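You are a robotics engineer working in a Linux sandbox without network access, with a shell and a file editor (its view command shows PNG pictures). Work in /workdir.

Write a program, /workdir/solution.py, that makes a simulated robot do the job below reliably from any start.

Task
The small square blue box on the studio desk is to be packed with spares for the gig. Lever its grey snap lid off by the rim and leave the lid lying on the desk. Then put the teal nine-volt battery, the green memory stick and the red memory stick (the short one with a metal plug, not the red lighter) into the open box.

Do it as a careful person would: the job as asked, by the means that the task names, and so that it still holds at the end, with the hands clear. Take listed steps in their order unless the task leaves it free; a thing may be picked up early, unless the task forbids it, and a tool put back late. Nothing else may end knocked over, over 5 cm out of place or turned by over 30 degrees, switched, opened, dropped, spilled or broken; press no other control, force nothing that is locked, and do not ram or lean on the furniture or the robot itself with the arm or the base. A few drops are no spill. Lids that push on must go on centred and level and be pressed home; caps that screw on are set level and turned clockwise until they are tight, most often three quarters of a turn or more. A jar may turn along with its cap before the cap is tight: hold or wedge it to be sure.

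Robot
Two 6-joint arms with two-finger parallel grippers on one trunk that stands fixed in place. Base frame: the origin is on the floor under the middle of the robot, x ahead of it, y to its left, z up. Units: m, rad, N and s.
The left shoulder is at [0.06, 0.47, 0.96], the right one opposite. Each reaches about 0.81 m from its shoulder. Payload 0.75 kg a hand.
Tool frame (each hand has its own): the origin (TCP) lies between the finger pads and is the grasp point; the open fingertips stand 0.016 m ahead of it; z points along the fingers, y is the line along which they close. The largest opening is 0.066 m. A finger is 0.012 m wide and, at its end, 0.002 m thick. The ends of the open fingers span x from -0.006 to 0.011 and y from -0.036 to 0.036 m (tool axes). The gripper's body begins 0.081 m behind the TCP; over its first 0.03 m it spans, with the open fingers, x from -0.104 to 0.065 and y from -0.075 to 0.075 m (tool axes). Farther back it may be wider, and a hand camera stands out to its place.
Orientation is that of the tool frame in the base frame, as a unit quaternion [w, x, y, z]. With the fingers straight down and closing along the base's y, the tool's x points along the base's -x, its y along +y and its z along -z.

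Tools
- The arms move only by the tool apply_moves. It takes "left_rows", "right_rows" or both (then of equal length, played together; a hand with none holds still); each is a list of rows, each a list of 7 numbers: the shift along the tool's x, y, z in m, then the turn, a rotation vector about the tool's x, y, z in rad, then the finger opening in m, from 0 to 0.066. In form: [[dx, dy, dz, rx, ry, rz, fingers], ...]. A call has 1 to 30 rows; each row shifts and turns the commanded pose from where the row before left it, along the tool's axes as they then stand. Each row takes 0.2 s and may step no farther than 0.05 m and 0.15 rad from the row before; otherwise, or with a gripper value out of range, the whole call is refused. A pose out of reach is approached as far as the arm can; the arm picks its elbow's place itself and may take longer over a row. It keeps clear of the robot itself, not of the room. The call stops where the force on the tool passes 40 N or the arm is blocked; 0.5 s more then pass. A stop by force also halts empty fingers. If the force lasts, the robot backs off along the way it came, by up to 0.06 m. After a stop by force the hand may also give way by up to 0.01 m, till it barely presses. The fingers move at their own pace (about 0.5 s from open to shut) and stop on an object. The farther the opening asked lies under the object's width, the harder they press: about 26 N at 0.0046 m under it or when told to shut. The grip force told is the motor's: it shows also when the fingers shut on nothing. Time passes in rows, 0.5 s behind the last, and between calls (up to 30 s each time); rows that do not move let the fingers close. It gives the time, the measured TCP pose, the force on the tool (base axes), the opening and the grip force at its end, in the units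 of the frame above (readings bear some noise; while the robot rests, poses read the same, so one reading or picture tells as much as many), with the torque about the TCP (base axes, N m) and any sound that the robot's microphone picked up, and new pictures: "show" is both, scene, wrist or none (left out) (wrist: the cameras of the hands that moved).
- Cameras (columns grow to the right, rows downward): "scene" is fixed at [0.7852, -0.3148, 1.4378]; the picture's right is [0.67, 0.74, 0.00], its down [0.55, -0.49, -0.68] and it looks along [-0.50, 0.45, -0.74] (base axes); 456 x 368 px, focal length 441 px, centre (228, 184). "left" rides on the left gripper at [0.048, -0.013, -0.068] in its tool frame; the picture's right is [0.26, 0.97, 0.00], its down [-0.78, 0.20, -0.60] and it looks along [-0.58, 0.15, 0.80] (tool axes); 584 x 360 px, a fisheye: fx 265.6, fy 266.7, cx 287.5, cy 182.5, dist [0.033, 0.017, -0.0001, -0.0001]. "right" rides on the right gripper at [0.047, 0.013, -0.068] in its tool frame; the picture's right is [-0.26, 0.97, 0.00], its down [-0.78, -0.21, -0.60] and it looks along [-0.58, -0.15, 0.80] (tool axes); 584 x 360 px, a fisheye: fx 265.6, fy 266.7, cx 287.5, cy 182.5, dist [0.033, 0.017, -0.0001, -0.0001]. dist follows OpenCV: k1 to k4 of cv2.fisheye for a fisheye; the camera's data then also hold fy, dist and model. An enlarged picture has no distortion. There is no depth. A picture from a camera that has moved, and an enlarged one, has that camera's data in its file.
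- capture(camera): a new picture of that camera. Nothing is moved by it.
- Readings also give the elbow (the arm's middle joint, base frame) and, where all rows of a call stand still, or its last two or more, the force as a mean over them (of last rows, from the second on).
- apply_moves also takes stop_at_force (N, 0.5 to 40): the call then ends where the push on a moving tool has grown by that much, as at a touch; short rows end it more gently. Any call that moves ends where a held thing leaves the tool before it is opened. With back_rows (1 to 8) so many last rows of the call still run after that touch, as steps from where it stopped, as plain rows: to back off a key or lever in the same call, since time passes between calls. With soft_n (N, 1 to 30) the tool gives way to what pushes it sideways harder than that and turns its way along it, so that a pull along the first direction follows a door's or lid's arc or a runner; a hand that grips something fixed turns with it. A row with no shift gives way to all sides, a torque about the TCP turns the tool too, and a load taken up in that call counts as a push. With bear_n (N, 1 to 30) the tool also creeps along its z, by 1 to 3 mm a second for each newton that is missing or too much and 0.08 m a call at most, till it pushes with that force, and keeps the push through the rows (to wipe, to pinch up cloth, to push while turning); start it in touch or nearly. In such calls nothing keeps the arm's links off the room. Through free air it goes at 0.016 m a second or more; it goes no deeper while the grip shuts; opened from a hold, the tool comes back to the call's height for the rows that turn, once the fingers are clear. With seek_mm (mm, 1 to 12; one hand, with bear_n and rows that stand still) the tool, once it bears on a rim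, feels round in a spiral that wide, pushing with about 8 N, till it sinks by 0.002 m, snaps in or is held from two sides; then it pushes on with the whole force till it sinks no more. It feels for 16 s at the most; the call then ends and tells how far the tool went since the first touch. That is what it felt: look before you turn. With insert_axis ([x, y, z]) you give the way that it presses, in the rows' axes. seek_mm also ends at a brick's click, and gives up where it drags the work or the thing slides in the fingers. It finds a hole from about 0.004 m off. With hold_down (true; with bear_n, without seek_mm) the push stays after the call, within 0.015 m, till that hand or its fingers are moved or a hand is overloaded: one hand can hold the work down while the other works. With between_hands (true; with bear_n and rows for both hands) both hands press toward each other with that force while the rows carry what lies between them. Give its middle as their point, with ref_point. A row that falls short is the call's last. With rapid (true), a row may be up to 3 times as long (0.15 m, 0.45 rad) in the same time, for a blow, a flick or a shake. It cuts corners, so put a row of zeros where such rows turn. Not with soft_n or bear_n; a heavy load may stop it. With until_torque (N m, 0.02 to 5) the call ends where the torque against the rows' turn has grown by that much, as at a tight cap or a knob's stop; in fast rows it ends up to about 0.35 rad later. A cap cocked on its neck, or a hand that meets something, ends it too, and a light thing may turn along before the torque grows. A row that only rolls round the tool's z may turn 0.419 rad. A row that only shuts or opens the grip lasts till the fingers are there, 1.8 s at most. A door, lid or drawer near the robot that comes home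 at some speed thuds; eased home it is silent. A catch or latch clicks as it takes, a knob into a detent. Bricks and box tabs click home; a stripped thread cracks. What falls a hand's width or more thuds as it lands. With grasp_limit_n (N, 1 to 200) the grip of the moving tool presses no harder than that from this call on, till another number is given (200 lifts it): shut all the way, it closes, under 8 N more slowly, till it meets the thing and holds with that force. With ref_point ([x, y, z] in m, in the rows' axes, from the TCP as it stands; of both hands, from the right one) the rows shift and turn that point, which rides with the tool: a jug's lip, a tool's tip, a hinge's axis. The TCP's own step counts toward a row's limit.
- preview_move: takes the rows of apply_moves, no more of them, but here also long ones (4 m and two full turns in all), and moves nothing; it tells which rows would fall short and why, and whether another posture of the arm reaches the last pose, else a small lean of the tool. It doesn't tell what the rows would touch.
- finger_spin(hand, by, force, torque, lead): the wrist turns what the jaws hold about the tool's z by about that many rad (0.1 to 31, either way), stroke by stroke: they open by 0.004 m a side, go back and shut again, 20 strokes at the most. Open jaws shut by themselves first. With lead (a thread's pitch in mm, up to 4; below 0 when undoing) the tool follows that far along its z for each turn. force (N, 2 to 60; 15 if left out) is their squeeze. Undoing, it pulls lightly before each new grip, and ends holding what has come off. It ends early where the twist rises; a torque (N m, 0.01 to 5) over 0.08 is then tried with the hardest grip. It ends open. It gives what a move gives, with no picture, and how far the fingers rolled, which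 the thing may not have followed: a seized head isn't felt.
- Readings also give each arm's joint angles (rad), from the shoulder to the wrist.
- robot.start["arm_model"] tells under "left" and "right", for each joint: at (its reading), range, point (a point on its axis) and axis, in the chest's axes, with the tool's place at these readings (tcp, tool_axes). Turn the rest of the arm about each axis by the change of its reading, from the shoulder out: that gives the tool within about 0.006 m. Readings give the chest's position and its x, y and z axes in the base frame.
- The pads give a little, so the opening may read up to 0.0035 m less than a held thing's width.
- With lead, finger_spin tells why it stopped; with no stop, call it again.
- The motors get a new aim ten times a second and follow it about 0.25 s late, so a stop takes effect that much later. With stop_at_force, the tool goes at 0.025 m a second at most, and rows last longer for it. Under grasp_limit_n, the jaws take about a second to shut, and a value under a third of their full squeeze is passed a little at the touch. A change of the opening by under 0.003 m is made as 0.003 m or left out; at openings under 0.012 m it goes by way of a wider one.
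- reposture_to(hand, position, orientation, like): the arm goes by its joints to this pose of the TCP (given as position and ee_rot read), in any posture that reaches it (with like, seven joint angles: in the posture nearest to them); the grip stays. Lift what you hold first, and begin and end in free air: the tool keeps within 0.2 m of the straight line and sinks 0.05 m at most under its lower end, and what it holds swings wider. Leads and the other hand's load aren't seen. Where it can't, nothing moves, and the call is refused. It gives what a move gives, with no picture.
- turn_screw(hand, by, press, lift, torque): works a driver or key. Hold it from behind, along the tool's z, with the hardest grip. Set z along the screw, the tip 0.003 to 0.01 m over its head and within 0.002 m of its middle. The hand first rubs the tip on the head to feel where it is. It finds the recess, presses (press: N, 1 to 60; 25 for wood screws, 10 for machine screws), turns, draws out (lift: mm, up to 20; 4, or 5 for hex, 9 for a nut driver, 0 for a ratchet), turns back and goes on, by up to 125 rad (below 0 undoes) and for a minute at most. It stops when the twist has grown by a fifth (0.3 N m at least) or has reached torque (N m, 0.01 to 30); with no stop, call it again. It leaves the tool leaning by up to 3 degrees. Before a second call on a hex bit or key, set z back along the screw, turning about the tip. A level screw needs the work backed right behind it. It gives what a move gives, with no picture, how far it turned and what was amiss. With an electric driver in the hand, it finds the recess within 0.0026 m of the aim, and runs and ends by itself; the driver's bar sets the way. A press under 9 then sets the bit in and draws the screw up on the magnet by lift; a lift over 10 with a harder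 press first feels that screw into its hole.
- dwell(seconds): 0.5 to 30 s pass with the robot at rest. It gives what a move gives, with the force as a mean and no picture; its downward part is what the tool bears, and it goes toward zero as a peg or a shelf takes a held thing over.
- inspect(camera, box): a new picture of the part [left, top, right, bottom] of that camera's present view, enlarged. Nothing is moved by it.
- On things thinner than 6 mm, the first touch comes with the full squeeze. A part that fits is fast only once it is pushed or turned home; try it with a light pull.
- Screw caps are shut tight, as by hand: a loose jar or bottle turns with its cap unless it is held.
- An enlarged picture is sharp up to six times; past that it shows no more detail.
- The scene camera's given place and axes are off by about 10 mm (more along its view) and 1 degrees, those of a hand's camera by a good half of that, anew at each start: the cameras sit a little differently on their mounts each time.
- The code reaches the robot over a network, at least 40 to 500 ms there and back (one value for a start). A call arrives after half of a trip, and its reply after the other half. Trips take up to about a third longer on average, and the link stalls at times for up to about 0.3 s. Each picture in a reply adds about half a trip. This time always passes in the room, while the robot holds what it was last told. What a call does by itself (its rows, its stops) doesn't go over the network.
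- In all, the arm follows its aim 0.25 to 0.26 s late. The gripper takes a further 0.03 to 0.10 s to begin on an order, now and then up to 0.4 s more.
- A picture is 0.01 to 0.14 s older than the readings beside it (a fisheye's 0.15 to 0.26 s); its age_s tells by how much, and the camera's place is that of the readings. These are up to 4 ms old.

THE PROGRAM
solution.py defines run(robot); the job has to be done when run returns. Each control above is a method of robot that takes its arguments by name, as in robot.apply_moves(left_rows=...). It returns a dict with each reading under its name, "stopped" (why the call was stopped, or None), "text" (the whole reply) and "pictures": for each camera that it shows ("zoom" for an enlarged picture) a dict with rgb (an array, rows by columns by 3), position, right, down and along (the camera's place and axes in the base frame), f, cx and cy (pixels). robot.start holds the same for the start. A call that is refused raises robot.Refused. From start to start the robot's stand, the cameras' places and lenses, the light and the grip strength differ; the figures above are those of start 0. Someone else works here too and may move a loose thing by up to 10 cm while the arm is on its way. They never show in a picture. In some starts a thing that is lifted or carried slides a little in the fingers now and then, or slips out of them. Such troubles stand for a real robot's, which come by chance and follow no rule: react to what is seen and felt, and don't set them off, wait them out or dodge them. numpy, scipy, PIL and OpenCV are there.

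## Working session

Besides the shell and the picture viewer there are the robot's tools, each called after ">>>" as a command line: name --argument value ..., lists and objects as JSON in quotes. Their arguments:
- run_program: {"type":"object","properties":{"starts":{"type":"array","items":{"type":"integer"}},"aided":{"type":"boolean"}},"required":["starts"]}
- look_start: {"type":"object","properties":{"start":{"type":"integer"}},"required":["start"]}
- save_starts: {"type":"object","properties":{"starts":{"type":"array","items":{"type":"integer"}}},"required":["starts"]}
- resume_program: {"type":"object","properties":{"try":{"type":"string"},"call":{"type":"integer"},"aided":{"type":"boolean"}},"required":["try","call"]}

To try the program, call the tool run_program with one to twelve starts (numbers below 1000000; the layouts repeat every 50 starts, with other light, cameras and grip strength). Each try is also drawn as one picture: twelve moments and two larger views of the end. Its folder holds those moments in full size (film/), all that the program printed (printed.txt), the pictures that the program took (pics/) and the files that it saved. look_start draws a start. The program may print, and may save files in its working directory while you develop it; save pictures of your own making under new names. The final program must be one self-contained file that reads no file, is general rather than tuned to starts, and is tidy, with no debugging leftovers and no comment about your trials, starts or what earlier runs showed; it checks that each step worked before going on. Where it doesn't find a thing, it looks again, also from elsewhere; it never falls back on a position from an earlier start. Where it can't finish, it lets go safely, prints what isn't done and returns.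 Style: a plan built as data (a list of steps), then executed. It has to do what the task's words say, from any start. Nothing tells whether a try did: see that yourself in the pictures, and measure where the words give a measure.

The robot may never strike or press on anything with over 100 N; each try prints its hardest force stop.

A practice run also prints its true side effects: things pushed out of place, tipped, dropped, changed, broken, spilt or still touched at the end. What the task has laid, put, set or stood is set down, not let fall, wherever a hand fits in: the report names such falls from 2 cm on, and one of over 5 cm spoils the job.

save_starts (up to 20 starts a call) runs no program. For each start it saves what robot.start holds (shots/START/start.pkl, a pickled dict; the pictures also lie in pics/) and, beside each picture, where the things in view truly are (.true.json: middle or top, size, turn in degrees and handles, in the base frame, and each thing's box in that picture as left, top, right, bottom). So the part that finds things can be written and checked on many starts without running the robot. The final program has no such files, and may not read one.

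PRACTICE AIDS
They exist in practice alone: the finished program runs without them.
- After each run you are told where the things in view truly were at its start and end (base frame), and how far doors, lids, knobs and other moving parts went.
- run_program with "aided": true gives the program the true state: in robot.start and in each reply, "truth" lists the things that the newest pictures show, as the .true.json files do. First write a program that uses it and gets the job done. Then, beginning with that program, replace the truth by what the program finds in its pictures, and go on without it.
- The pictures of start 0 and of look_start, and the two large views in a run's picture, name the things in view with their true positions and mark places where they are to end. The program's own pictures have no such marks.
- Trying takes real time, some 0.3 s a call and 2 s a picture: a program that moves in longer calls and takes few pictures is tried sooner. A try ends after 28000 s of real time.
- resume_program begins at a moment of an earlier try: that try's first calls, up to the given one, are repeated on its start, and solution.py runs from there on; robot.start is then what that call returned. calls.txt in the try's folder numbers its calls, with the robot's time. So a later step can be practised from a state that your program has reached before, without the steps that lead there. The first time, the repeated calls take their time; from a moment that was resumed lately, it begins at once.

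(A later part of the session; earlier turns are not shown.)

View /workdir/viz/ends.png

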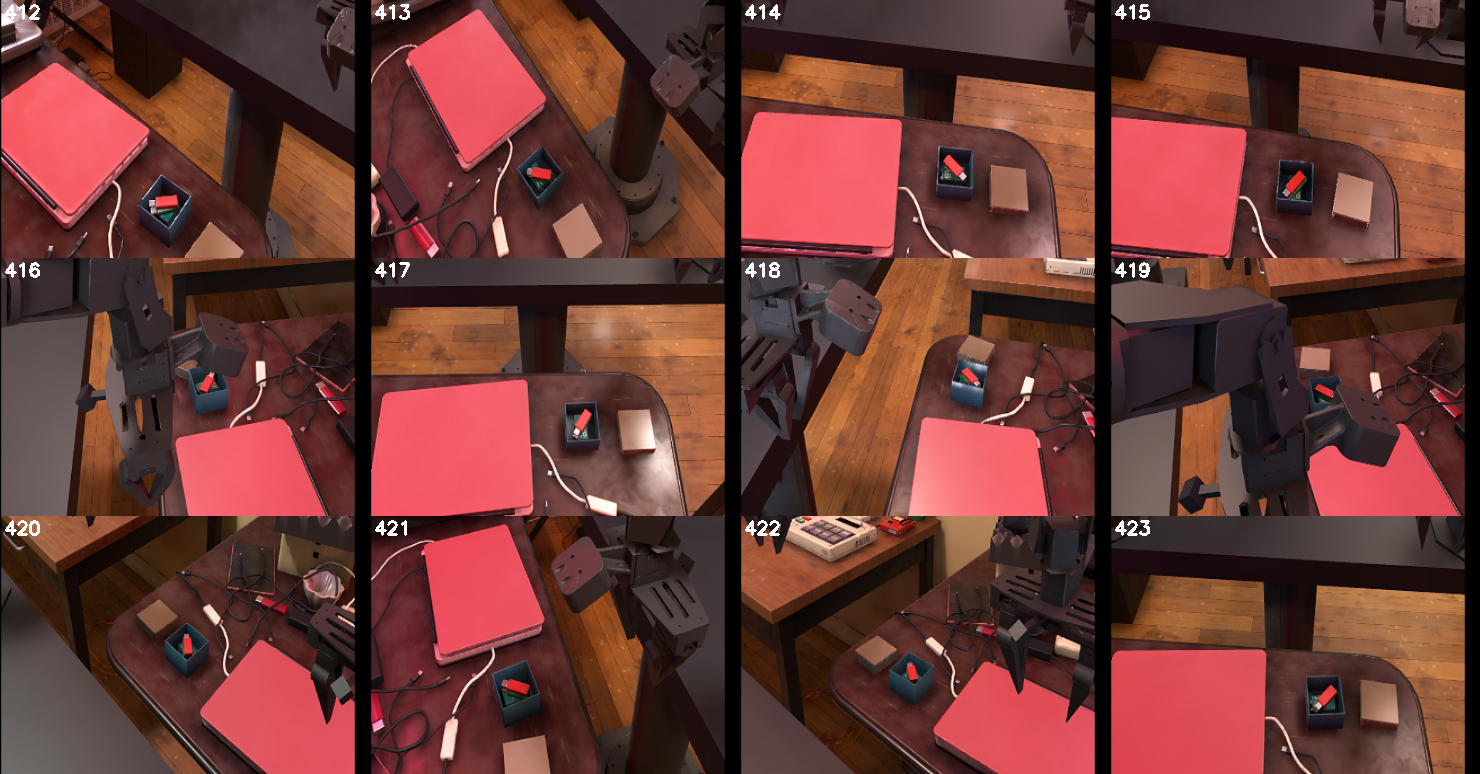

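View /workdir/runs/090_start416/film.png

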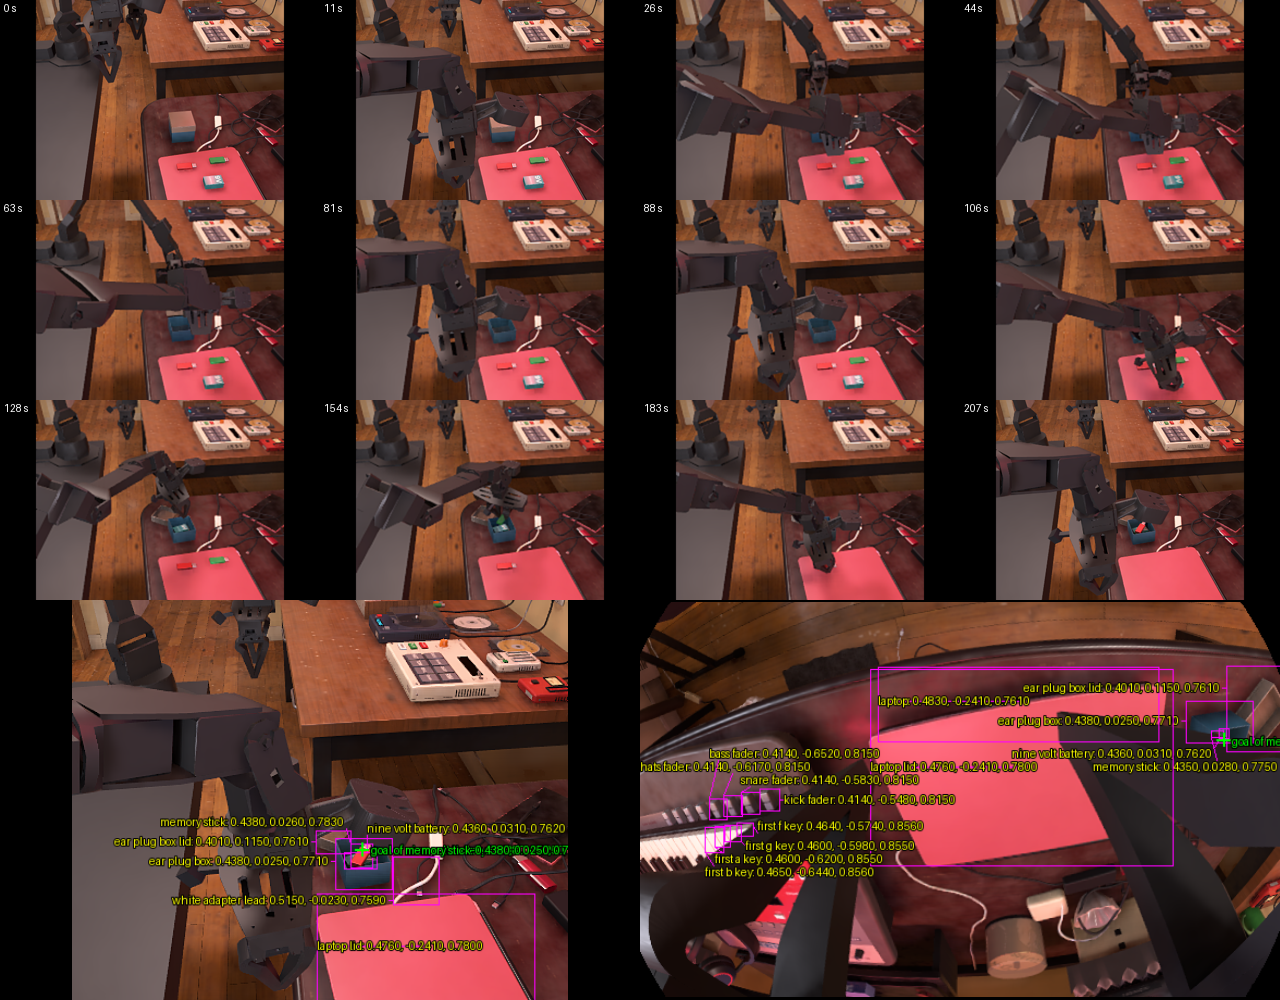

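```bash
cd /workdir && sed -n 560,1000p solution.py
```

```text
        w, x, y, z = reply[self.name + "_ee_rot"]
        self.reading = pose(Rotation.from_quat([x, y, z, w]).as_matrix(), reply[self.name + "_position"])
        self.angles = np.array(reply[self.name + "_joint angles"])
        self.width, self.squeeze = reply[self.name + "_gripper_width"], reply[self.name + "_finger_force"]

    @property
    def tool(self):
        return pose(self.level @ self.reading[:3, :3], self.reading[:3, 3])

    def jacobian(self, angles):
        chain, axes = self.chain.copy(), self.axes.copy()
        for j, angle in enumerate(angles - self.chain_angles):
            rotation = turn(axes[j] * angle)
            chain[j:], axes[j:] = chain[j] + (chain[j:] - chain[j]) @ rotation.T, axes[j:] @ rotation.T
        return np.hstack([np.cross(axes, chain[-1] - chain[:-1]), axes]).T

    def command_for(self, goal):
        """The command that brings the tool to the goal, though each joint trails it by its friction and sag."""
        goal, angles = pose(self.level.T @ goal[:3, :3], goal[:3, 3]), self.angles
        lead = np.linalg.pinv(self.jacobian(angles), 0.01) @ twist(self.reading, self.command)
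        for _ in range(10):
            jacobian = self.jacobian(angles)
            way = np.linalg.pinv(jacobian, 0.01) @ twist(self.reading, goal)
            angles = angles + way / 10
        reach = np.linalg.norm(backed_off(goal, self.hand_length)[:2, 3] - self.shoulder[:2])
        onward = np.array([2.5, 21 - 25 * reach, 0, 7, 0, 0, 0]) / 1000
        back = np.array([-2.0, 19 - 100 * reach, 0, -7, 0, 0, 0]) / 1000
        lead = np.clip(lead, back - SPARE_LEAD, onward + SPARE_LEAD)
        lead = np.where((way > 0.001) & (onward > 0), np.maximum(lead, onward), lead)
        lead = np.where((way < -0.001) & (back < 0), np.minimum(lead, back), lead)
        return nudged(goal, jacobian @ lead)

    def turn_to(self, goal):
        """The turn from the command to the goal, in the tool's axes; the long way round where the wrist would jam."""
        short = Rotation.from_matrix(self.command[:3, :3].T @ goal[:3, :3]).as_rotvec()
        about_up = self.command[2, :3] @ short
        jams = abs(about_up) > 1 and abs(self.side * self.angles[6] + about_up) > np.pi
        return short - 2 * np.pi * unit(short) * jams

    def bearing(self, place):
        return np.degrees(np.arctan2(*(place - self.shoulder)[1::-1]))

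    def reaches(self, tool, spare=SPARE_REACH):
        return np.linalg.norm(backed_off(tool, self.hand_length)[:3, 3] - self.shoulder) < self.span - spare

    def steepest(self, place, azimuth):
        """The steepest pitch at which the fingertips reach the place and a little above it, or 0."""
        if abs(wrapped(azimuth - self.bearing(place))) > 100:
            return 0
        pitches = np.arange(42, 91, 2)
        fingers = np.exp(1j * np.radians(azimuth)) * np.cos(np.radians(pitches))
        fingers = np.c_[fingers.real, fingers.imag, -np.sin(np.radians(pitches))]
        wrists = place + 0.05 * UP - (self.hand_length + TIP_Z) * fingers
        return int(pitches[np.linalg.norm(wrists - self.shoulder, axis=1) < self.span - SPARE_REACH].max(initial=0))

    def view(self, picture):
        view = View(picture)
        view.pose = self.tool @ self.mount
        view.hide([moved_solid(self.tool, solid) for solid in finger_solids(max(self.width, 0))])
        return view

    def level_by(self, upright_thing):
        """Corrects the hand's tilt from a thing that stands upright, and gives that thing's corrected pose."""
        tilt = turn(np.cross(upright_thing[:3, 2], UP))
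        in_tool = inverse(self.tool) @ upright_thing
        self.level = tilt @ self.level
        return self.tool @ in_tool

    @property
    def is_borne(self):
        """Whether something keeps the tool from sinking."""
        return (self.reading - self.command)[2, 3] > 0.008

    @property
    def holds_something(self):
        return self.squeeze > 3 and self.width > 0.001

    def holds(self, width):
        return self.holds_something and abs(self.width - width) < 0.006


# ---------------------------------------------------------------- planning grips and placings

Thing = namedtuple("Thing", "name shapes")
Grip = namedtuple("Grip", "angle pitch")
Load = namedtuple("Load", "shape in_tool width pitch taken_at")
Relay = namedtuple("Relay", "merit arm grip offset rotation")
Berth = namedtuple("Berth", "height neighbour")  # over the desk, and how far aside a neighbour's middle lies

INNER_HALF, RIM, BOX_FLOOR = 0.033, 0.042, 0.004
LEAST_PACKING_PITCH = 64
NARROW, WIDE = 0.012, 0.022  # how much wider than the item the jaws stand as they close in


def crosswise(grip):
    """Whether the jaws close on the item's ends rather than on its long sides."""
    return abs(wrapped(grip.angle, 180)) > 45


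def grip_width(item, grip):
    return item.shape.size[0 if crosswise(grip) else 1]


def grip_pose(item, grip):
    """The tool's pose for the grip, with the lowest corner of the fingertips just over the item's underside."""
    rotation = aimed(heading(item.pose) + grip.angle, grip.pitch)
    height = max(item.shape.size[2] - 0.012, 0.002) + abs(rotation[2, 0]) * (TIP_FRONT - TIP[0])
    return tips_at(rotation, item.pose[:3, 3] + height * UP)


def finger_backs(opening):
    """Points on the outer edges of the fingers' ends."""
    depth = np.arange(0, 0.05, 0.002)[:, None]
    return np.vstack([[x, side * (opening / 2 + 0.0005), TIP_Z] + depth * [flare, side * FLARE_OUT, -1]
                      for side in (-1, 1) for x, flare in ((TIP_FRONT, FLARE_FRONT), (TIP_BACK, -FLARE_BACK))])


def crowded(item, grip, obstacles, spare=NARROW, margin=0.0):
    """Whether the open fingers would come within the margin of one of the obstacles."""
    points = carry(grip_pose(item, grip), finger_backs(grip_width(item, grip) + spare))
    return any(((points @ normals.T) < offsets + margin).all(1).any() for normals, offsets in obstacles)


def best_grip(arm, item, obstacles, sides):
    """The grip that best combines steep fingers with jaws square to the item's long sides, or None."""
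    def merit(grip):
        return (min(grip.pitch, 56) + 0.1 * grip.pitch - 0.6 * abs(wrapped(grip.angle, 90))
                - 10 * crosswise(grip) - 30 * crowded(item, grip, obstacles))

    options = [Grip(side + skew, arm.steepest(item.pose[:3, 3], heading(item.pose) + side + skew))
               for side in sides for skew in range(-24, 25, 6)]
    return max((grip for grip in options if grip.pitch), key=merit, default=None)


def packing_grip(arm, item, box):
    """A grip with which the arm can both take the item and lower it level into the box, or None."""
    at_box = arm.steepest(box.pose[:3, 3], arm.bearing(box.pose[:3, 3])) - 2
    options = [Grip(side, min(arm.steepest(item.pose[:3, 3], heading(item.pose) + side), at_box)) for side in (0, 180)]
    best = max(options, key=lambda grip: grip.pitch)
    return best if best.pitch >= LEAST_PACKING_PITCH else None


def relays(arm, grip, item, packer, box, bare):
    """The ways in which the arm can move the item to a bare spot from which the packer can pack it."""
    offsets, walls = bare_spots(bare, 0.04, [-0.078, -0.045 * packer.side, 0]), box.shape.solids(box.pose)
    from_walls = np.linalg.norm(np.maximum(abs(offsets @ box.pose[:3, :3]) - box.shape.size / 2, 0), axis=1)
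    square = 90 * round(grip.angle / 90)
    for rank, offset in enumerate(offsets[from_walls > 0.04][:150]):
        place = box.pose[:3, 3] + offset
        for azimuth in range(-150, 151, 10):
            pitch = min(arm.steepest(place, azimuth), grip.pitch + 8)
            there = item._replace(pose=pose(yawed(azimuth - square), place))
            onward = pitch >= 50 and packing_grip(packer, there, box)
            if onward:
                tight = any(crowded(there, one, walls, WIDE, 0.01) for one in (onward, Grip(square, pitch)))
                merit = (min(pitch, 64) + 0.5 * min(onward.pitch, 80) - 0.3 * rank - 0.3 * abs(grip.angle - square)
                         - 40 * tight)
                yield Relay(merit, arm, grip._replace(pitch=min(grip.pitch, pitch)), offset, aimed(azimuth, pitch))


def resting(load, rotation, place):
    """The tool's pose that has the load's middle over the place, and its lowest corner at that height."""
    held = pose(rotation) @ load.in_tool
    middle, corners = carry(held, load.shape.middle), carry(held, load.shape.corners)
    return pose(rotation, place - np.r_[middle[:2], corners[:, 2].min()])


def near_walls(box, eye):
    """Those walls of the open box that stand between the eye and its inside."""
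    sides = [box @ pose(yawed(yaw)) for yaw in range(0, 360, 90)]
    wall = cuboid([INNER_HALF - 0.001, -0.06, -0.01], [0.06, 0.06, RIM])
    return [moved_solid(side, wall) for side in sides if carry(inverse(side), eye)[0] > INNER_HALF]


def seen_inside(view, shapes, box, height):
    """One of the shapes as the view shows it in the box, level at that height or tipped off the pile; or None."""
    view.hide(near_walls(box, view.pose[:3, 3]))
    level = [box @ pose(yawed(yaw), height * UP) for yaw in range(0, 360, 45)]
    tipped = [guess @ pose(turn(0.75 * side * axis), -0.008 * UP)
              for guess, side, axis in product(level, (-1, 1), np.eye(3)[:2])]
    searches = [(level, 0.15, 0.0), (tipped, 0.25, 0.55)]
    for guesses, tilt, least_worth in searches if height > BOX_FLOOR else searches[:1]:
        spread = Spread(0.008, 0.006, tilt, 0.3)
        seen = max((best_sighting(view, shape, guesses, spread) for shape in shapes), key=worth)
        middle = carry(inverse(box) @ seen.pose, seen.shape.middle)
        within_walls = abs(middle[:2]).max() < INNER_HALF - 0.005 and -0.01 < middle[2] < RIM + 0.005
        if within_walls and plausible(seen) and seen.edges > 0.65 and seen.shown > 0.5 and worth(seen) > least_worth:
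            return seen
    return None


def packing_pose(arm, load, box, berth, steady):
    """The tool's pose that sets the load into its berth with the most room to the walls.

    A steady hand turns no more than it must, since the error of its readings changes as it turns.
    """
    fingers, options = finger_backs(load.width + 0.005), []
    for azimuth in range(-180, 180, 10):
        swing = abs(wrapped(heading(box) + azimuth - arm.bearing(box[:3, 3])))
        for gap, slant in product(np.arange(0.002, 0.015, 0.003), (0, 4, 8)) if swing < 95 else ():
            tool = resting(load, aimed(azimuth, load.pitch - slant), (berth.height + gap) * UP)
            body, tips = carry(tool @ load.in_tool, load.shape.corners), carry(tool, fingers)
            points = np.vstack([body + 0.003, body - 0.003, tips[tips[:, 2] < RIM + 0.002]])[:, :2]
            points = np.vstack([points, points + berth.neighbour * tool[:2, 1]])
            room = INNER_HALF - np.ptp(points, axis=0).max() / 2
            tool = box @ shifted(tool, -np.r_[points.max(0) + points.min(0), 0] / 2)
            turning = np.linalg.norm((tool - arm.tool)[:3, 1]) if steady else 0
            if arm.reaches(shifted(tool, 0.05 * UP), SPARE_REACH - (0.012 if steady else 0.004)):
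                options.append((min(room, 0.006) - 0.25 * gap - 4e-4 * slant - 1e-5 * swing - 0.004 * turning, tool))
    if not options:
        raise Setback("the box is out of reach")
    return max(options, key=lambda option: option[0])[1]


# ---------------------------------------------------------------- planning the levering

# Ways of the left and the right lower fingertip, as (out from the box's middle, over the desk) in mm.
TO_THE_RIMS = np.array([[(85, 110), (75, 120)], [(65, 65), (60, 82)], [(48, 41), (45, 60)],
                        [(38.5, 32), (39.5, 47.5)]]) / 1000
WEDGE_OPENING = 0.045
SPRUNG, GOOD_BITE = 0.012, 0.015  # overhangs that show the snap undone, and that give a firm pinch
CARRIED_RIM = 0.115  # the height at which the lid clears the box, however steeply it hangs
EDGE_BEYOND, EDGE_BELOW = 0.022, 0.031  # where the pinched lid's low edge hangs, from the lower fingertip
FIRM_BEARING, HARDEST_BEARING = 0.024, 0.036  # how far the two commands together lie inside the box
HARDEST_LIFT = 0.036  # how far a command may lie over its fingertip


def squared(box):
    """The box's pose, turned by quarter turns to lie as nearly along the base's axes as it can."""
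    return pose(yawed(wrapped(heading(box), 90)), box[:3, 3])


class Lever:
    """A hand that comes at the box from its own side, one finger over the other, swung by `swing` toward the robot."""

    def __init__(self, arm, box, opening, pitch, swing=0):
        self.arm, self.box, self.opening, self.pitch = arm, box, opening, pitch
        self.rotation = aimed(-arm.side * (90 - swing), pitch, -90 * arm.side)

    @property
    def frame(self):
        return squared(self.box.pose)

    @property
    def axes(self):
        """Along the rim, out from the box and up."""
        return self.frame[:3, :3] * [1, self.arm.side, 1]

    def at(self, out, height, opening=None):
        """The tool's pose that has the lower fingertip so far out from the box's middle and so high."""
        to_upper = self.rotation[:, 1] * np.sign(self.rotation[2, 1]) * (opening or self.opening) / 2
        return self.frame @ tips_at(self.rotation, [0, out * self.arm.side, height] + to_upper)

    @property
    def tip(self):
        return (self.arm.tool - self.at(0, 0))[:3, 3] @ self.axes

    @property
    def lead(self):
        return (self.arm.command - self.arm.reading)[:3, 3] @ self.axes

    def reaches(self, spare):
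        return self.arm.reaches(self.at(0.03, 0.05), spare)

    def advanced(self, inward, lift):
        """The command moved on. A push also deflects the arm along the rim, which is made up for."""
        along = -0.5 * inward - np.clip(0.3 * self.tip[0], -0.001, 0.001)
        return shifted(self.arm.command, self.axes @ [along, -inward, min(lift, HARDEST_LIFT - self.lead[2])])


def levers(left, right, box):
    """The wedge that goes under the near rim, and the pusher that bears on the far one as squarely as it can."""
    wedge = Lever(left, box, WEDGE_OPENING, 32)
    pushers = [Lever(right, box, 0.018, 40, swing) for swing in range(0, 56, 5)]
    pushers = [p for p in pushers[:8] if p.reaches(0.075)] + [p for p in pushers[7:] if p.reaches(0.03)]
    if not pushers or not wedge.reaches(0.02):
        raise Setback("the box is out of reach")
    return wedge, pushers[0]


def overhang(wedge, pusher):
    """How far the lid stands out over the wedge's tip."""
    return LID.size[1] - 0.001 - wedge.tip[1] - pusher.tip[1]


# ---------------------------------------------------------------- the job

class Setback(Exception):
    """A step did not work out; it may be tried again."""


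BOX = Thing("box", (SHUT_BOX, OPEN_BOX))
BOX_LID = Thing("lid", (LID,))
NINE_VOLT = Thing("battery", (BATTERY, BATTERY_ON_EDGE))
GREEN = Thing("green memory stick", (GREEN_STICK,))
RED = Thing("red memory stick", (RED_STICK,))
SPARES = (NINE_VOLT, GREEN, RED)

USUAL_DESK_HEIGHT = 0.75
FULL_VIEW = 0.85  # with less of a thing in sight, its distance is misjudged
NEAR, IN_HAND = Spread(0.007, 0.007, 0.04, 0.08), Spread(0.003, 0.003, 0.12, 0.04)


class Job:
    def __init__(self, robot):
        self.robot = robot
        self.left, self.right = self.arms = Arm("left", robot.start), Arm("right", robot.start)
        self.known, self.ruled_out = {}, set()
        self.desk = USUAL_DESK_HEIGHT
        self.searches, self.failed_grips = Counter(), Counter()
        self.handled, self.in_box = set(), {}

    # ---- moving

    def drive(self, commands, openings=None, step=0.04, rest=0, pictures=False):
        """Moves the hands in straight lines to the commanded poses; gives the robot's last reply."""
        for arm, opening in (openings or {}).items():
            arm.opening = opening
        for _ in range(8):
            turns = {arm: arm.turn_to(goal) for arm, goal in commands.items()}
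            count = int(max(max(apart(arm.command, goal) / step, np.linalg.norm(turns[arm]) / 0.12)
                            for arm, goal in commands.items())) + 1
            now, rows = min(count, 30 - rest), {}
            for arm, goal in commands.items():
                shift, own = (goal[:3, 3] - arm.command[:3, 3]) / count, []
                for _ in range(now):
                    own.append([*(shift @ arm.command[:3, :3]), *(turns[arm] / count), arm.opening])
                    arm.command = pose(arm.command[:3, :3] @ turn(turns[arm] / count), arm.command[:3, 3] + shift)
                rows[arm.name + "_rows"] = np.array(own + [[0] * 6 + [arm.opening]] * rest).tolist()
            reply = self.robot.apply_moves(**rows, show="wrist" if pictures and now == count else "none")
            for arm in self.arms:
                arm.read(reply)
            stop = reply["stopped"] or next((key for key in reply if "out of reach" in key), None)
            if stop:
                for arm in self.arms if reply["stopped"] else commands:
                    arm.command = arm.reading
                if "left the tool" not in stop or any(arm.load for arm in commands):
                    raise Setback(stop)
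            elif now == count:
                return reply
        raise Setback("the way is too long")

    def go(self, goals, openings=None, step=0.04, within=None, pictures=False):
        """Brings the tools to the goals, correcting from the readings till they are `within` that distance."""
        sinking = [arm for arm, goal in goals.items()
                   if (arm.tool - goal)[2, 3] > max(0.012, 0.45 * apart(arm.tool, goal))]
        for _ in range(3 if within else 1):
            reply = self.drive({arm: arm.command_for(goal) for arm, goal in goals.items()}, openings, step,
                               rest=1, pictures=pictures and not within)
            if not within or all(apart(arm.tool, goal) < within or arm.is_borne for arm, goal in goals.items()):
                break
        if pictures and not within:
            # A free descent shows how far the command truly is from where it was reckoned to be.
            for arm in sinking:
                arm.command = shifted(arm.command, np.clip((arm.tool - goals[arm])[:3, 3], -0.004, 0.004))
        return self.look(*goals, reply=reply) if pictures else None

    def set_jaws(self, arm, opening):
        self.drive({arm: arm.command}, {arm: opening}, rest=2)

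    def rise(self, arm, height=0.11, step=0.025):
        """Lifts the tool straight up till it is at least that high over the desk."""
        for _ in range(3):
            missing = self.desk + height - arm.tool[2, 3]
            if missing < 0.007:
                break
            goal = shifted(arm.tool, missing * UP)
            while not arm.reaches(goal, 0.02):
                goal = shifted(goal, 0.003 * unit(arm.shoulder - goal[:3, 3]))
            self.go({arm: goal}, step=step)

    def settle(self, arm, goal, **how):
        """Lowers the tool to the goal. A stop just short of it only means that the tool has touched down."""
        try:
            self.go({arm: goal}, **how)
            return True
        except Setback:
            if apart(arm.tool, goal) > 0.012:
                raise
            return False

    def touch_down(self, arm, goal):
        """Lowers the tool to the goal, and on till what it holds comes to rest."""
        for deeper in (0, 0.006, 0.012, 0.018):
            aim = shifted(goal, -deeper * UP)
            if not self.settle(arm, aim, step=0.006) or (arm.tool - aim)[2, 3] > 0.0025:
                break

    def ease_off(self, arm):
        """Raises the command little by little, till the fingertips just leave what they press on."""
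        pressed = arm.reading
        for lead in np.arange(0.002, 0.027, 0.004):
            self.drive({arm: shifted(pressed, lead * UP)}, rest=1)
            if (arm.reading - pressed)[2, 3] > 0.0006:
                break

    def park(self, *arms):
        for arm in arms or self.arms:
            home = pose(aimed(0, 90), [0.3, 0.3 * arm.side, self.desk + 0.24])
            if apart(arm.tool, home) > 0.05:
                self.rise(arm, 0.13)
                arm.level = np.eye(3)
                self.go({arm: home})

    def take_turn(self, arm):
        """Gets the other arm out of the way, and this one high enough to travel."""
        self.park(self.left if arm is self.right else self.right)
        self.rise(arm, 0.12)

    # ---- looking

    def look(self, *arms, reply=None):
        pictures = (reply or {}).get("pictures") or {}
        return {arm: arm.view(pictures.get(arm.name) or self.robot.capture(camera=arm.name)["pictures"][arm.name])
                for arm in arms}

    def scene(self):
        return View(self.robot.capture(camera="scene")["pictures"]["scene"])

    def spot(self, view, thing, expected=None):
        """The thing in this view, near where it is expected or else anywhere on the desk; or None."""
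        floor, doubt = (self.desk, 0.018) if thing is BOX else (self.desk + 0.02, 0.045)
        doubt = doubt if view.fisheye is not None else max(doubt, 0.035)
        stands = lambda seen: abs(seen.pose[2, 3] - floor) < max(doubt, 0.035) and lean(seen.pose) < 20
        near = expected and best_sighting(view, expected.shape, along_the_sight(view, expected.pose), NEAR)
        options = [near] if plausible(near) and stands(near) else []
        if not options or (worth(near) < 0.55 and near.edges < 0.85):
            for shape in (shape for shape in thing.shapes if shape not in self.ruled_out):
                spread = Spread(shape.size[1] / 5, 0.55 * doubt, 0.04, 0.5 if shape.size[0] == shape.size[1] else 2.0)
                seen = best_sighting(view, shape, likely_places(view, shape, floor), spread)
                if convincing(seen) and stands(seen):
                    options.append(seen)
        return max(options, key=worth, default=None)

    def note(self, arm, view, thing, expected=None):
        """Looks for the thing in a hand's view and remembers it where it is seen."""
        seen = self.spot(view, thing, expected or self.known.get(thing))
        if seen is None:
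            return None
        if thing is BOX:
            place = arm.level_by(seen.pose)
```

```bash
cd /workdir && sed -n 1000,1422p solution.py
```

```text
            place = arm.level_by(seen.pose)
            view.pose, self.desk = arm.tool @ arm.mount, self.desk + 0.3 * (place[2, 3] - self.desk)
        else:
            place = pose(seen.pose[:3, :3], carry(seen.pose, seen.shape.middle) - seen.shape.middle)
        self.known[thing] = seen._replace(pose=upright(place))
        return self.known[thing]

    def follow(self, arm, view, thing, before, tolerance):
        """The thing as the hand sees it now, provided that it is still about where it was before."""
        seen = self.note(arm, view, thing, before)
        if seen is None:
            self.known.pop(thing, None)
            raise Setback(f"the {thing.name} is not where it was")
        shift, sight = (seen.pose - before.pose)[:3, 3], unit((seen.pose - view.pose)[:3, 3])
        if np.linalg.norm(shift - 0.5 * (shift @ sight) * sight) > tolerance or seen.shape is not before.shape:
            raise Setback(f"the {thing.name} has moved")
        return seen

    def glimpse_box(self, view):
        """The box's remembered place, brought up to date if this view happens to show enough of the box."""
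        box = self.known[BOX]
        seen = best_sighting(view, box.shape, along_the_sight(view, box.pose), NEAR)
        if (convincing(seen) or worth(seen) > 0.53) and apart(seen.pose, box.pose) < 0.04:
            self.known[BOX] = seen._replace(pose=upright(seen.pose))
        return self.known[BOX]

    def look_at(self, arm, x, y):
        """Takes the hand to where its camera has this place on the desk in view, and gives that view."""
        for pitch in range(80, 39, -5):
            tool = tips_at(aimed(0, pitch), [x, y, self.desk] - 0.2 * aimed(0, pitch - 10)[:, 2])
            if arm.reaches(tool, 0.055):
                break
        self.take_turn(arm)
        return self.go({arm: tool}, {arm: 0.06}, pictures=True)[arm]

    def look_for(self, thing, x, y):
        """Looks at this place for the thing; with it, notes the spares that are in full view."""
        arm = self.left if y > 0.02 else self.right
        view = self.look_at(arm, x, y)
        found = self.note(arm, view, thing)
        for other in SPARES:
            if found and other not in self.known and other not in self.in_box:
                seen = self.note(arm, view, other)
                if seen and seen.shown < FULL_VIEW:
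                    del self.known[other]
        return found

    def find(self, thing):
        """Where the thing is, as last seen or by looking from one place after another."""
        if thing in self.known:
            return self.known[thing]
        self.park()
        hint = self.spot(self.scene(), thing)
        places = ([hint.pose[:2, 3]] if hint else []) + list(product((0.54, 0.44, 0.62, 0.36), (-0.09, 0.09)))
        self.searches[thing] += 1
        for place in np.roll(places, -(self.searches[thing] // 3), axis=0):
            seen = self.look_for(thing, *place)
            if seen and seen.shown < FULL_VIEW:
                seen = self.look_for(thing, *seen.pose[:2, 3]) or seen
            if seen:
                return seen
        raise Setback(f"the {thing.name} is nowhere in sight")

    def survey(self):
        """Looks at the box from above and from the scene camera; gives the box and the map of bare desk."""
        x, y = self.find(BOX).pose[:2, 3]
        view = self.look_at(self.left, x, y + 0.03)
        box = self.note(self.left, view, BOX)
        if box is None:
            del self.known[BOX]
            raise Setback("the box is not where it was")
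        scene = self.scene()
        from_afar = self.spot(scene, BOX, box)
        return box, bare_desk([(view, box)] + ([(scene, from_afar)] if from_afar else []))

    # ---- steps: getting ready

    def calibrate(self):
        """Finds where each hand's camera sits, from the fingertips' outlines at several openings."""
        shots = {arm: [] for arm in self.arms}
        for opening, shift in ((0.06, 0.0), (0.045, -0.02), (0.025, -0.02)):
            reply = self.drive({arm: shifted(arm.command, [shift, 0, 0.005]) for arm in self.arms},
                               dict.fromkeys(self.arms, opening), rest=3, pictures=True)
            for arm in self.arms:
                shots[arm].append((View(reply["pictures"][arm.name]), arm.width))
        for arm in self.arms:
            mount, share = fit_mount(shots[arm], inverse(arm.reading) @ shots[arm][-1][0].pose)
            if share < 0.55:
                raise Setback(f"the {arm.name} camera does not show its fingertips clearly")
            arm.mount = mount

    # ---- steps: the lid

    def open_box(self):
        box, bare = self.survey()
        if box.shape is SHUT_BOX:
            wedge, pusher = levers(self.left, self.right, box)
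            self.close_in(wedge, pusher)
            self.spring_snap(wedge, pusher)
            self.slide_lid(wedge, pusher)
            self.lever_up(wedge)
            self.lay_lid(wedge, bare)
            if self.survey()[0].shape is SHUT_BOX:
                raise Setback("the lid is still on the box")
        self.ruled_out.add(SHUT_BOX)

    def close_in(self, *both):
        """Brings a left fingertip under the near rim and the right ones onto the far rim, looking on the way."""
        for k, places in enumerate(TO_THE_RIMS):
            views = self.go({lever.arm: lever.at(*place) for lever, place in zip(both, places)},
                            {lever.arm: lever.opening for lever in both}, step=0.012 if k else 0.04, pictures=True)
            for lever in both:
                lever.box = self.follow(lever.arm, views[lever.arm], BOX, lever.box, 0.018 if k else 0.05)

    def spring_snap(self, wedge, pusher):
        """Bears on the far rim, against the finger braced under the near one, and lifts till the snap lets go.

        Both fingertips are kept just over the height at which they began, so that the box neither is held
        down nor tips. Beyond a firm bearing, the far rim is raised further before it is borne on harder.
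        """
        heights = np.array([wedge.tip[2], pusher.tip[2]]) + 0.0015
        for _ in range(28):
            wedge_low, pusher_low = heights - [wedge.tip[2], pusher.tip[2]]
            bearing = -wedge.lead[1] - pusher.lead[1]
            inward = 0.0012 * (bearing < (FIRM_BEARING if pusher_low > 0 else HARDEST_BEARING))
            heights[1] += 0.001 * (bearing > FIRM_BEARING and pusher_low < 0.001)
            slack = np.clip(0.010 - wedge.lead[2], 0, 0.007) * (wedge_low > 0)
            wedge_lift = 0.001 + slack + np.clip(0.6 * wedge_low, -0.002, 0.002)
            drop = np.clip(pusher.lead[2] - pusher_low - 0.003, 0, 0.005)
            pusher_lift = np.clip(0.001 + 2 * pusher_low, -drop, 0.005)
            reply = self.drive({self.left: wedge.advanced(inward, wedge_lift),
                                self.right: pusher.advanced(inward, pusher_lift)},
                               {arm: arm.width for arm in self.arms}, rest=1)
            if "pop" in (reply.get("heard") or "") or overhang(wedge, pusher) > SPRUNG:
                return
        raise Setback("the lid's snap did not let go")

    def slide_lid(self, wedge, pusher):
        """Pushes the sprung lid on till it stands out far enough over the left fingertip.

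        While the lid still sits on its lip, the left jaws narrow, so that the lower finger raises the rim.
        """
        for _ in range(10):
            bite = overhang(wedge, pusher)
            if bite > GOOD_BITE or self.left.squeeze > 12:
                return
            if bite < 0.006 and wedge.opening > 0.03:
                wedge.opening -= 0.006
            self.drive({self.left: wedge.advanced(0, 0), self.right: pusher.advanced(0.002, 0)},
                       {self.left: wedge.opening}, rest=1)
        raise Setback("the lid did not come off its lip")

    def lever_up(self, wedge):
        """Pinches the freed rim and lifts it, so that the lid swings up about its far edge and comes away."""
        left, right = self.arms
        self.set_jaws(left, min(wedge.opening, 0.034))
        self.go({right: shifted(right.tool, 0.02 * UP)}, step=0.02)
        self.go({right: backed_off(shifted(right.tool, 0.04 * UP), 0.05)})
        self.set_jaws(left, 0.0)
        left.load = Load(LID, None, left.width, wedge.pitch, left.tool)
        self.go({left: shifted(left.tool, (wedge.at(0, CARRIED_RIM, left.width) - left.tool)[2, 3] * UP)},
                step=0.008, within=0.006)
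        if not left.holds_something:
            raise Setback("the lid slipped out of the fingers")

    def lay_lid(self, wedge, bare):
        """Sets the lid's low edge on a bare spot, lowers the rim on the finger under it and draws that out."""
        left, (along, back, _) = self.left, wedge.axes.T
        spot = next((s for s in bare_spots(bare, 0.05, 0.12 * back) if max(s @ back, abs(s @ along)) > 0.105), None)
        if spot is None:
            raise Setback("there is no room for the lid")
        out = EDGE_BEYOND - LID.size[1] / 2
        down = shifted(wedge.at(out, 0, left.width), spot)
        self.go({left: shifted(down, (left.tool - down)[2, 3] * UP)}, step=0.02)
        if not left.holds_something:
            raise Setback("the lid slipped out of the fingers")
        left.load = None
        self.go({left: shifted(down, EDGE_BELOW * UP)}, step=0.012)
        self.set_jaws(left, 0.03)
        lowered = shifted(wedge.at(out + 0.006, 0.003, WEDGE_OPENING), spot)
        self.go({left: lowered}, {left: WEDGE_OPENING}, step=0.006)
        self.go({left: shifted(lowered, 0.065 * back)}, step=0.01)
        self.go({left: shifted(lowered, 0.085 * back + 0.025 * UP)}, step=0.015)
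        self.known[BOX_LID] = Sighting(LID, shifted(wedge.frame, spot), 1, 1, 1)
        self.known[BOX] = wedge.box._replace(shape=OPEN_BOX)

    def check_lid(self):
        """Looks from one place after another till the lid is seen lying flat beside the box."""
        x, y = self.find(BOX).pose[:2, 3]
        for ahead, aside in ((0, 0.05), (0, 0.085), (-0.03, 0.02)):
            view = self.look_at(self.left, x + ahead, y + aside)
            box, lid = self.follow(self.left, view, BOX, self.known[BOX], 0.04), self.note(self.left, view, BOX_LID)
            if (lid and lid.edges > 0.65 and 0.065 < apart(lid.pose, box.pose) < 0.21
                    and abs((lid.pose - box.pose)[2, 3]) < 0.025):
                return
            self.known.pop(BOX_LID, None)
        raise Setback("the lid is not seen lying flat on the desk")

    # ---- steps: the spares

    def pack(self, thing):
        inside = thing in self.handled and thing not in self.known and self.look_into_box(self.left, thing)
        if not inside:
            if self.packer(thing) is None:
                self.pass_over(thing)
            arm, grip = self.packer(thing) or (None, None)
            if arm is None:
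                raise Setback(f"no hand reaches both the {thing.name} and the box")
            self.pick(arm, thing, grip)
            self.lower_into_box(arm, thing)
            inside = self.look_into_box(arm, thing)
        if not inside:
            raise Setback(f"the {thing.name} is not seen in the box")
        self.in_box.setdefault(thing, inside.shape)

    def berth(self, thing):
        """Where the thing is to lie in the box: on the pile, or side by side where that would pass the rim."""
        below = [shape for other, shape in self.in_box.items() if other is not thing]
        if BATTERY_ON_EDGE in below:
            return Berth(BOX_FLOOR + BATTERY_ON_EDGE.size[2], 0.023 * (-1) ** len(below))
        return Berth(BOX_FLOOR + sum(shape.size[2] for shape in below), 0)

    def obstacles(self):
        return [solid for thing in (BOX, BOX_LID) if thing in self.known
                for solid in self.known[thing].shape.solids(self.known[thing].pose)]

    def needs_other_grip(self, thing):
        """Where the fingers have twice failed to get at its sides, the thing is next taken by its ends."""
        return self.failed_grips[thing] % 3 == 2

    def packer(self, thing):
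        """The arm and grip with which the thing can go straight into the box, or None."""
        box, item = self.find(BOX), self.find(thing)
        options = [(arm, packing_grip(arm, item, box)) for arm in self.arms if not self.needs_other_grip(thing)]
        options = [(arm, grip) for arm, grip in options if grip and not crowded(item, grip, self.obstacles())]
        return max(options, key=lambda option: option[1].pitch, default=None)

    def reach_for(self, arm, thing, grip):
        """Brings the open jaws around the thing, looking on the way. After a failed grip: narrower and deeper."""
        item, failed = self.known[thing], self.failed_grips[thing]
        width, azimuth = grip_width(item, grip), heading(item.pose) + grip.angle
        spare = NARROW if failed else WIDE
        self.take_turn(arm)
        for distance, tolerance in ((0.11, 0.035), (0.06, 0.02), (0.028, 0.012), (0.012, 0.008), (0, 0.008)):
            self.failed_grips[thing] = failed + (distance < 0.02)
            goal = backed_off(grip_pose(item, grip), distance - 0.002 * min(failed, 2))
            if distance:
                view = self.go({arm: goal}, {arm: min(width + spare, FULL_OPENING)},
                               step=0.04 if distance > 0.1 else 0.012, pictures=True)[arm]
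            else:
                self.settle(arm, goal, step=0.012, within=0.003)
                view = self.look(arm)[arm]
            item = self.follow(arm, view, thing, item, tolerance)
            half_turns = round(wrapped(azimuth - heading(item.pose) - grip.angle) / 180)
            grip = grip._replace(angle=grip.angle + 180 * half_turns)
            if distance > 0.05 and apart(item.pose, self.known[BOX].pose) < 0.13:
                self.glimpse_box(view)
                spare = NARROW if crowded(item, grip, self.obstacles(), WIDE, 0.005) else spare
                if not failed and crowded(item, grip, self.obstacles()):
                    self.failed_grips[thing] += 1
                    raise Setback(f"there is no room for the fingers beside the {thing.name}")
            if distance < 0.05 and arm.is_borne and (arm.tool - goal)[2, 3] > 0.014:
                raise Setback(f"the fingers do not get at the {thing.name}")
        if (arm.reading - arm.command)[2, 3] > 0.012:
            self.ease_off(arm)

    def pick(self, arm, thing, grip):
        """Grips the thing and lifts it."""
        self.reach_for(arm, thing, grip)
        item = self.known.pop(thing)
        width = grip_width(item, grip)
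        in_tool = inverse(arm.tool) @ item.pose @ pose(yawed(wrapped(grip.angle, 90)))
        in_tool = shifted(in_tool, [0, -carry(in_tool, item.shape.middle)[1], 0])
        arm.load = Load(item.shape, in_tool, width, grip.pitch, arm.tool)
        self.handled.add(thing)
        self.in_box.pop(thing, None)
        self.set_jaws(arm, 0.0)
        if not arm.holds(width):
            raise Setback(f"the fingers missed the {thing.name}")
        del self.failed_grips[thing]
        self.rise(arm, max(0.082, arm.tool[2, 3] - self.desk + 0.025), step=0.015)
        self.check_load(arm, thing)

    def check_load(self, arm, thing, view=None):
        """Makes sure that the thing is still held, sees how it lies in the fingers and masks it in the view."""
        if not arm.holds(arm.load.width):
            self.set_jaws(arm, 0.0)
        if not arm.holds(arm.load.width):
            raise Setback(f"the {thing.name} slipped out of the fingers")
        if view:
            seen = best_sighting(view, arm.load.shape, [arm.tool @ arm.load.in_tool] * 3, IN_HAND)
            if plausible(seen):
                arm.load = arm.load._replace(in_tool=inverse(arm.tool) @ seen.pose)
            view.hide(arm.load.shape.solids(arm.tool @ arm.load.in_tool, 0.002))

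    def let_go(self, arm):
        self.set_jaws(arm, min(arm.load.width + 0.007, FULL_OPENING))
        left_at = Sighting(arm.load.shape, arm.tool @ arm.load.in_tool, 1, 1, 1)
        arm.load = None
        self.rise(arm, 0.09)
        return left_at

    def pass_over(self, thing):
        """One hand moves the thing to a bare spot from which a hand can pack it."""
        item, sides = self.find(thing), (90, 270) if self.needs_other_grip(thing) else (0, 90, 180, 270)
        grips = {arm: best_grip(arm, item, self.obstacles(), sides) for arm in self.arms}
        box, bare = self.survey()
        options = [option for arm, packer in product(self.arms, self.arms) if grips[arm]
                   for option in relays(arm, grips[arm], item, packer, box, bare)]
        if not options:
            del self.known[thing]
            self.failed_grips[thing] += self.needs_other_grip(thing)
            raise Setback(f"the {thing.name} cannot be brought within reach")
        _, arm, grip, offset, rotation = max(options, key=lambda option: option.merit)
        self.pick(arm, thing, grip)
        place = self.known[BOX].pose[:3, 3] + offset
        view = self.go({arm: resting(arm.load, rotation, np.r_[place[:2], self.desk + 0.06])},
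                       step=0.025, pictures=True)[arm]
        self.check_load(arm, thing, view)
        place = self.glimpse_box(view).pose[:3, 3] + offset
        goal = resting(arm.load, rotation, np.r_[place[:2], self.desk])
        self.go({arm: shifted(goal, 0.015 * UP)}, step=0.012)
        self.touch_down(arm, goal)
        self.check_load(arm, thing)
        left_at = self.let_go(arm)
        self.known[thing] = left_at._replace(pose=upright(left_at.pose))

    def lower_into_box(self, arm, thing):
        """Looks from over the box till two sightings agree, then sets the thing down inside."""
        box, berth = self.known[BOX], self.berth(thing)
        depth = RIM - berth.height
        for distance in (0.035, 0, 0, 0):
            goal = packing_pose(arm, arm.load, box.pose, berth, steady=not distance)
            view = self.go({arm: backed_off(shifted(goal, (depth + 0.012) * UP), distance)},
                           step=0.025 if distance else 0.012, pictures=True)[arm]
            self.check_load(arm, thing, view)
            before, box = box, self.follow(arm, view, BOX, box, 0.04)
            if not distance and apart(before.pose, box.pose) < 0.012:
                break
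        else:
            raise Setback("the box is not seen steadily")
        goal = packing_pose(arm, arm.load, box.pose, berth, steady=True)
        self.go({arm: shifted(goal, (depth + 0.002) * UP)}, step=0.008, within=0.0025)
        self.go({arm: goal}, step=0.008, within=0.003)
        self.check_load(arm, thing)
        self.in_box[thing] = self.let_go(arm).shape

    def look_into_box(self, arm, thing):
        """The thing as a hand sees it inside the box, or None. Against glare, it looks from several sides."""
        place = self.find(BOX).pose[:3, 3]
        azimuth = arm.bearing(place)
        tool = tips_at(aimed(azimuth, max(arm.steepest(place + 0.04 * UP, azimuth), 50)), place + 0.085 * UP)
        self.take_turn(arm)
        for aside in (0, 0.04, -0.04):
            goal = shifted(tool, yawed(azimuth) @ [-0.015, aside, 0])
            view = self.go({arm: goal}, {arm: 0.062}, pictures=True)[arm]
            box = self.follow(arm, view, BOX, self.known[BOX], 0.04).pose
            seen = seen_inside(view, thing.shapes, box, self.berth(thing).height)
            if seen:
                return seen
        return None

    # ---- after a setback

    def recover(self):
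        """Puts back what is still held and draws the hands out from wherever they are."""
        for arm in self.arms:
            if arm.load:
                self.drive({arm: arm.reading}, rest=3)
                if arm.holds_something and apart(arm.tool, arm.load.taken_at) > 0.012:
                    self.rise(arm, 0.085)
                    self.go({arm: shifted(arm.load.taken_at, 0.04 * UP)}, step=0.025)
                    self.go({arm: arm.load.taken_at}, step=0.008)
                if arm.holds_something:
                    self.set_jaws(arm, min(arm.width + 0.01, FULL_OPENING))
                arm.load = None
        sideways = [arm for arm in self.arms if arm.tool[2, 3] < self.desk + 0.1 and abs(arm.tool[2, 1]) > 0.5]
        if sideways:
            self.drive({arm: arm.reading for arm in sideways}, {self.left: max(self.left.opening, 0.04)}, rest=2)
            self.go({arm: shifted(arm.tool, 0.045 * arm.tool[:3, 2] * [-1, -1, -0.3]) for arm in sideways}, step=0.015)
        for arm in self.arms:
            self.rise(arm, 0.13)


# A vital step is one without which the later ones cannot be done.
Step = namedtuple("Step", "what action things tries vital")
PLAN = [
    Step("find where the hand cameras sit", Job.calibrate, (), tries=4, vital=True),
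    Step("lever the lid off", Job.open_box, (), tries=8, vital=True),
    Step("leave the lid lying on the desk", Job.check_lid, (), tries=2, vital=False),
    Step("put the battery into the box", Job.pack, (NINE_VOLT,), tries=9, vital=False),
    Step("put the green memory stick into the box", Job.pack, (GREEN,), tries=9, vital=False),
    Step("put the red memory stick into the box", Job.pack, (RED,), tries=9, vital=False),
    Step("take the hands clear", Job.park, (), tries=3, vital=False),
]


def attempt(job, what, action, things=()):
    try:
        action(job, *things)
        return True
    except (Setback, job.robot.Refused, ValueError) as setback:
        print(f"{what}: {setback}")
        return False


def carry_out(job, step):
    for _ in range(step.tries):
        if attempt(job, step.what, step.action, step.things):
            return True
        any(attempt(job, "draw back", Job.recover) for _ in range(3))
    return False


def run(robot):
    job, not_done = Job(robot), []
    for k, step in enumerate(PLAN):
        if not carry_out(job, step):
            not_done += PLAN[k:-1] if step.vital else [step]
            if step.vital:
                carry_out(job, PLAN[-1])
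                break
    print("Not done: " + "; ".join(step.what for step in not_done) if not_done else "Done.")
```

```bash
cd /workdir && cat build.sh; cat dev/tr.sh; ls dev | head -80; ls runs/090_start416 runs/090_start416/pics | head -90
```

```text
#!/bin/bash
cd /workdir; cat src/a_vision.py src/b_robot.py > solution.py; [ "$1" = clean ] || cat dev/hook.py >> solution.py
[ "$1" = lid ] && echo 'PLAN=PLAN[:3]+PLAN[-1:]' >> solution.py
python3 -m py_compile solution.py && wc -l solution.py
#!/bin/bash
# tr.sh RUN from to width : compact trace
f=$(ls -d /workdir/runs/$1*|head -1)/trace.txt
awk -v a=${2:-0} -v b=${3:-9999} '{n=substr($1,2)+0} n>=a&&n<=b' $f | sed -e 's/  */ /g' -e 's/\[ /[/g' -e 's/ \]/]/g' -e 's/, /,/g' | awk '{ if ($2=="err") {$1=""; printf "%s", $0} else if ($2=="TRUE") {$1="";$2=""; printf "\n  T%s", $0} else printf "\n%s",$0 } END{print ""}' | sed -E 's/^\[[0-9]+\] v([0-9]+_[0-9]+)_/ v\1 /' | cut -c1-${4:-200}
__pycache__
b_refit.py
b_robot_052.py
b_robot_059.py
b_robot_066.py
b_robot_072.py
b_robot_074.py
b_robot_075.py
b_robot_076.py
b_robot_079.py
b_robot_081.py
b_robot_084.py
b_robot_088.py
bench.py
bite.py
boxvis.py
cam.py
crops.py
depth_test.py
depth_test2.py
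draw.py
ends.py
exp.py
fingerfit.py
from_bear.py
from_edge.py
from_hang.py
from_pop.py
hook.py
inbox_fp.py
kin.py
lab.py
lag.py
lag2.py
montage.py
one.py
pop.sh
pops.py
refit.py
relay.py
relay_off.py
solution_026.py
solution_081.py
solution_088.py
stats.py
sum.py
t_bias.py
t_box.py
t_cal.py
t_close.py
t_inbox.py
t_kp.py
t_lever.py
t_plan.py
t_scene.py
tile.py
tipped.py
tr.sh
vis.py
runs/090_start416:
calls.txt
film
film.png
pics
printed.txt
solution.py

runs/090_start416/pics:
000_left.json
000_left.png
000_right.json
000_right.png
000_scene.json
000_scene.png
001_left.json
001_left.png
001_right.json
001_right.png
002_left.json
002_left.png
002_right.json
002_right.png
003_left.json
003_left.png
003_right.json
003_right.png
008_scene.json
008_scene.png
009_left.json
009_left.png
010_left.json
010_left.png
012_scene.json
012_scene.png
013_left.json
013_left.png
013_right.json
013_right.png
014_left.json
014_left.png
014_right.json
014_right.png
016_left.json
016_left.png
016_right.json
016_right.png
017_left.json
017_left.png
017_right.json
017_right.png
049_left.json
049_left.png
050_scene.json
050_scene.png
051_left.json
051_left.png
054_scene.json
054_scene.png
055_right.json
055_right.png
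058_left.json
058_left.png
061_right.json
061_right.png
062_right.json
062_right.png
063_right.json
063_right.png
065_right.json
065_right.png
066_right.json
066_right.png
069_right.json
069_right.png
072_right.json
072_right.png
074_right.json
074_right.png
084_right.json
084_right.png
086_right.json
086_right.png
088_right.json
088_right.png
089_right.json
089_right.png
090_right.json
090_right.png
093_right.json
```

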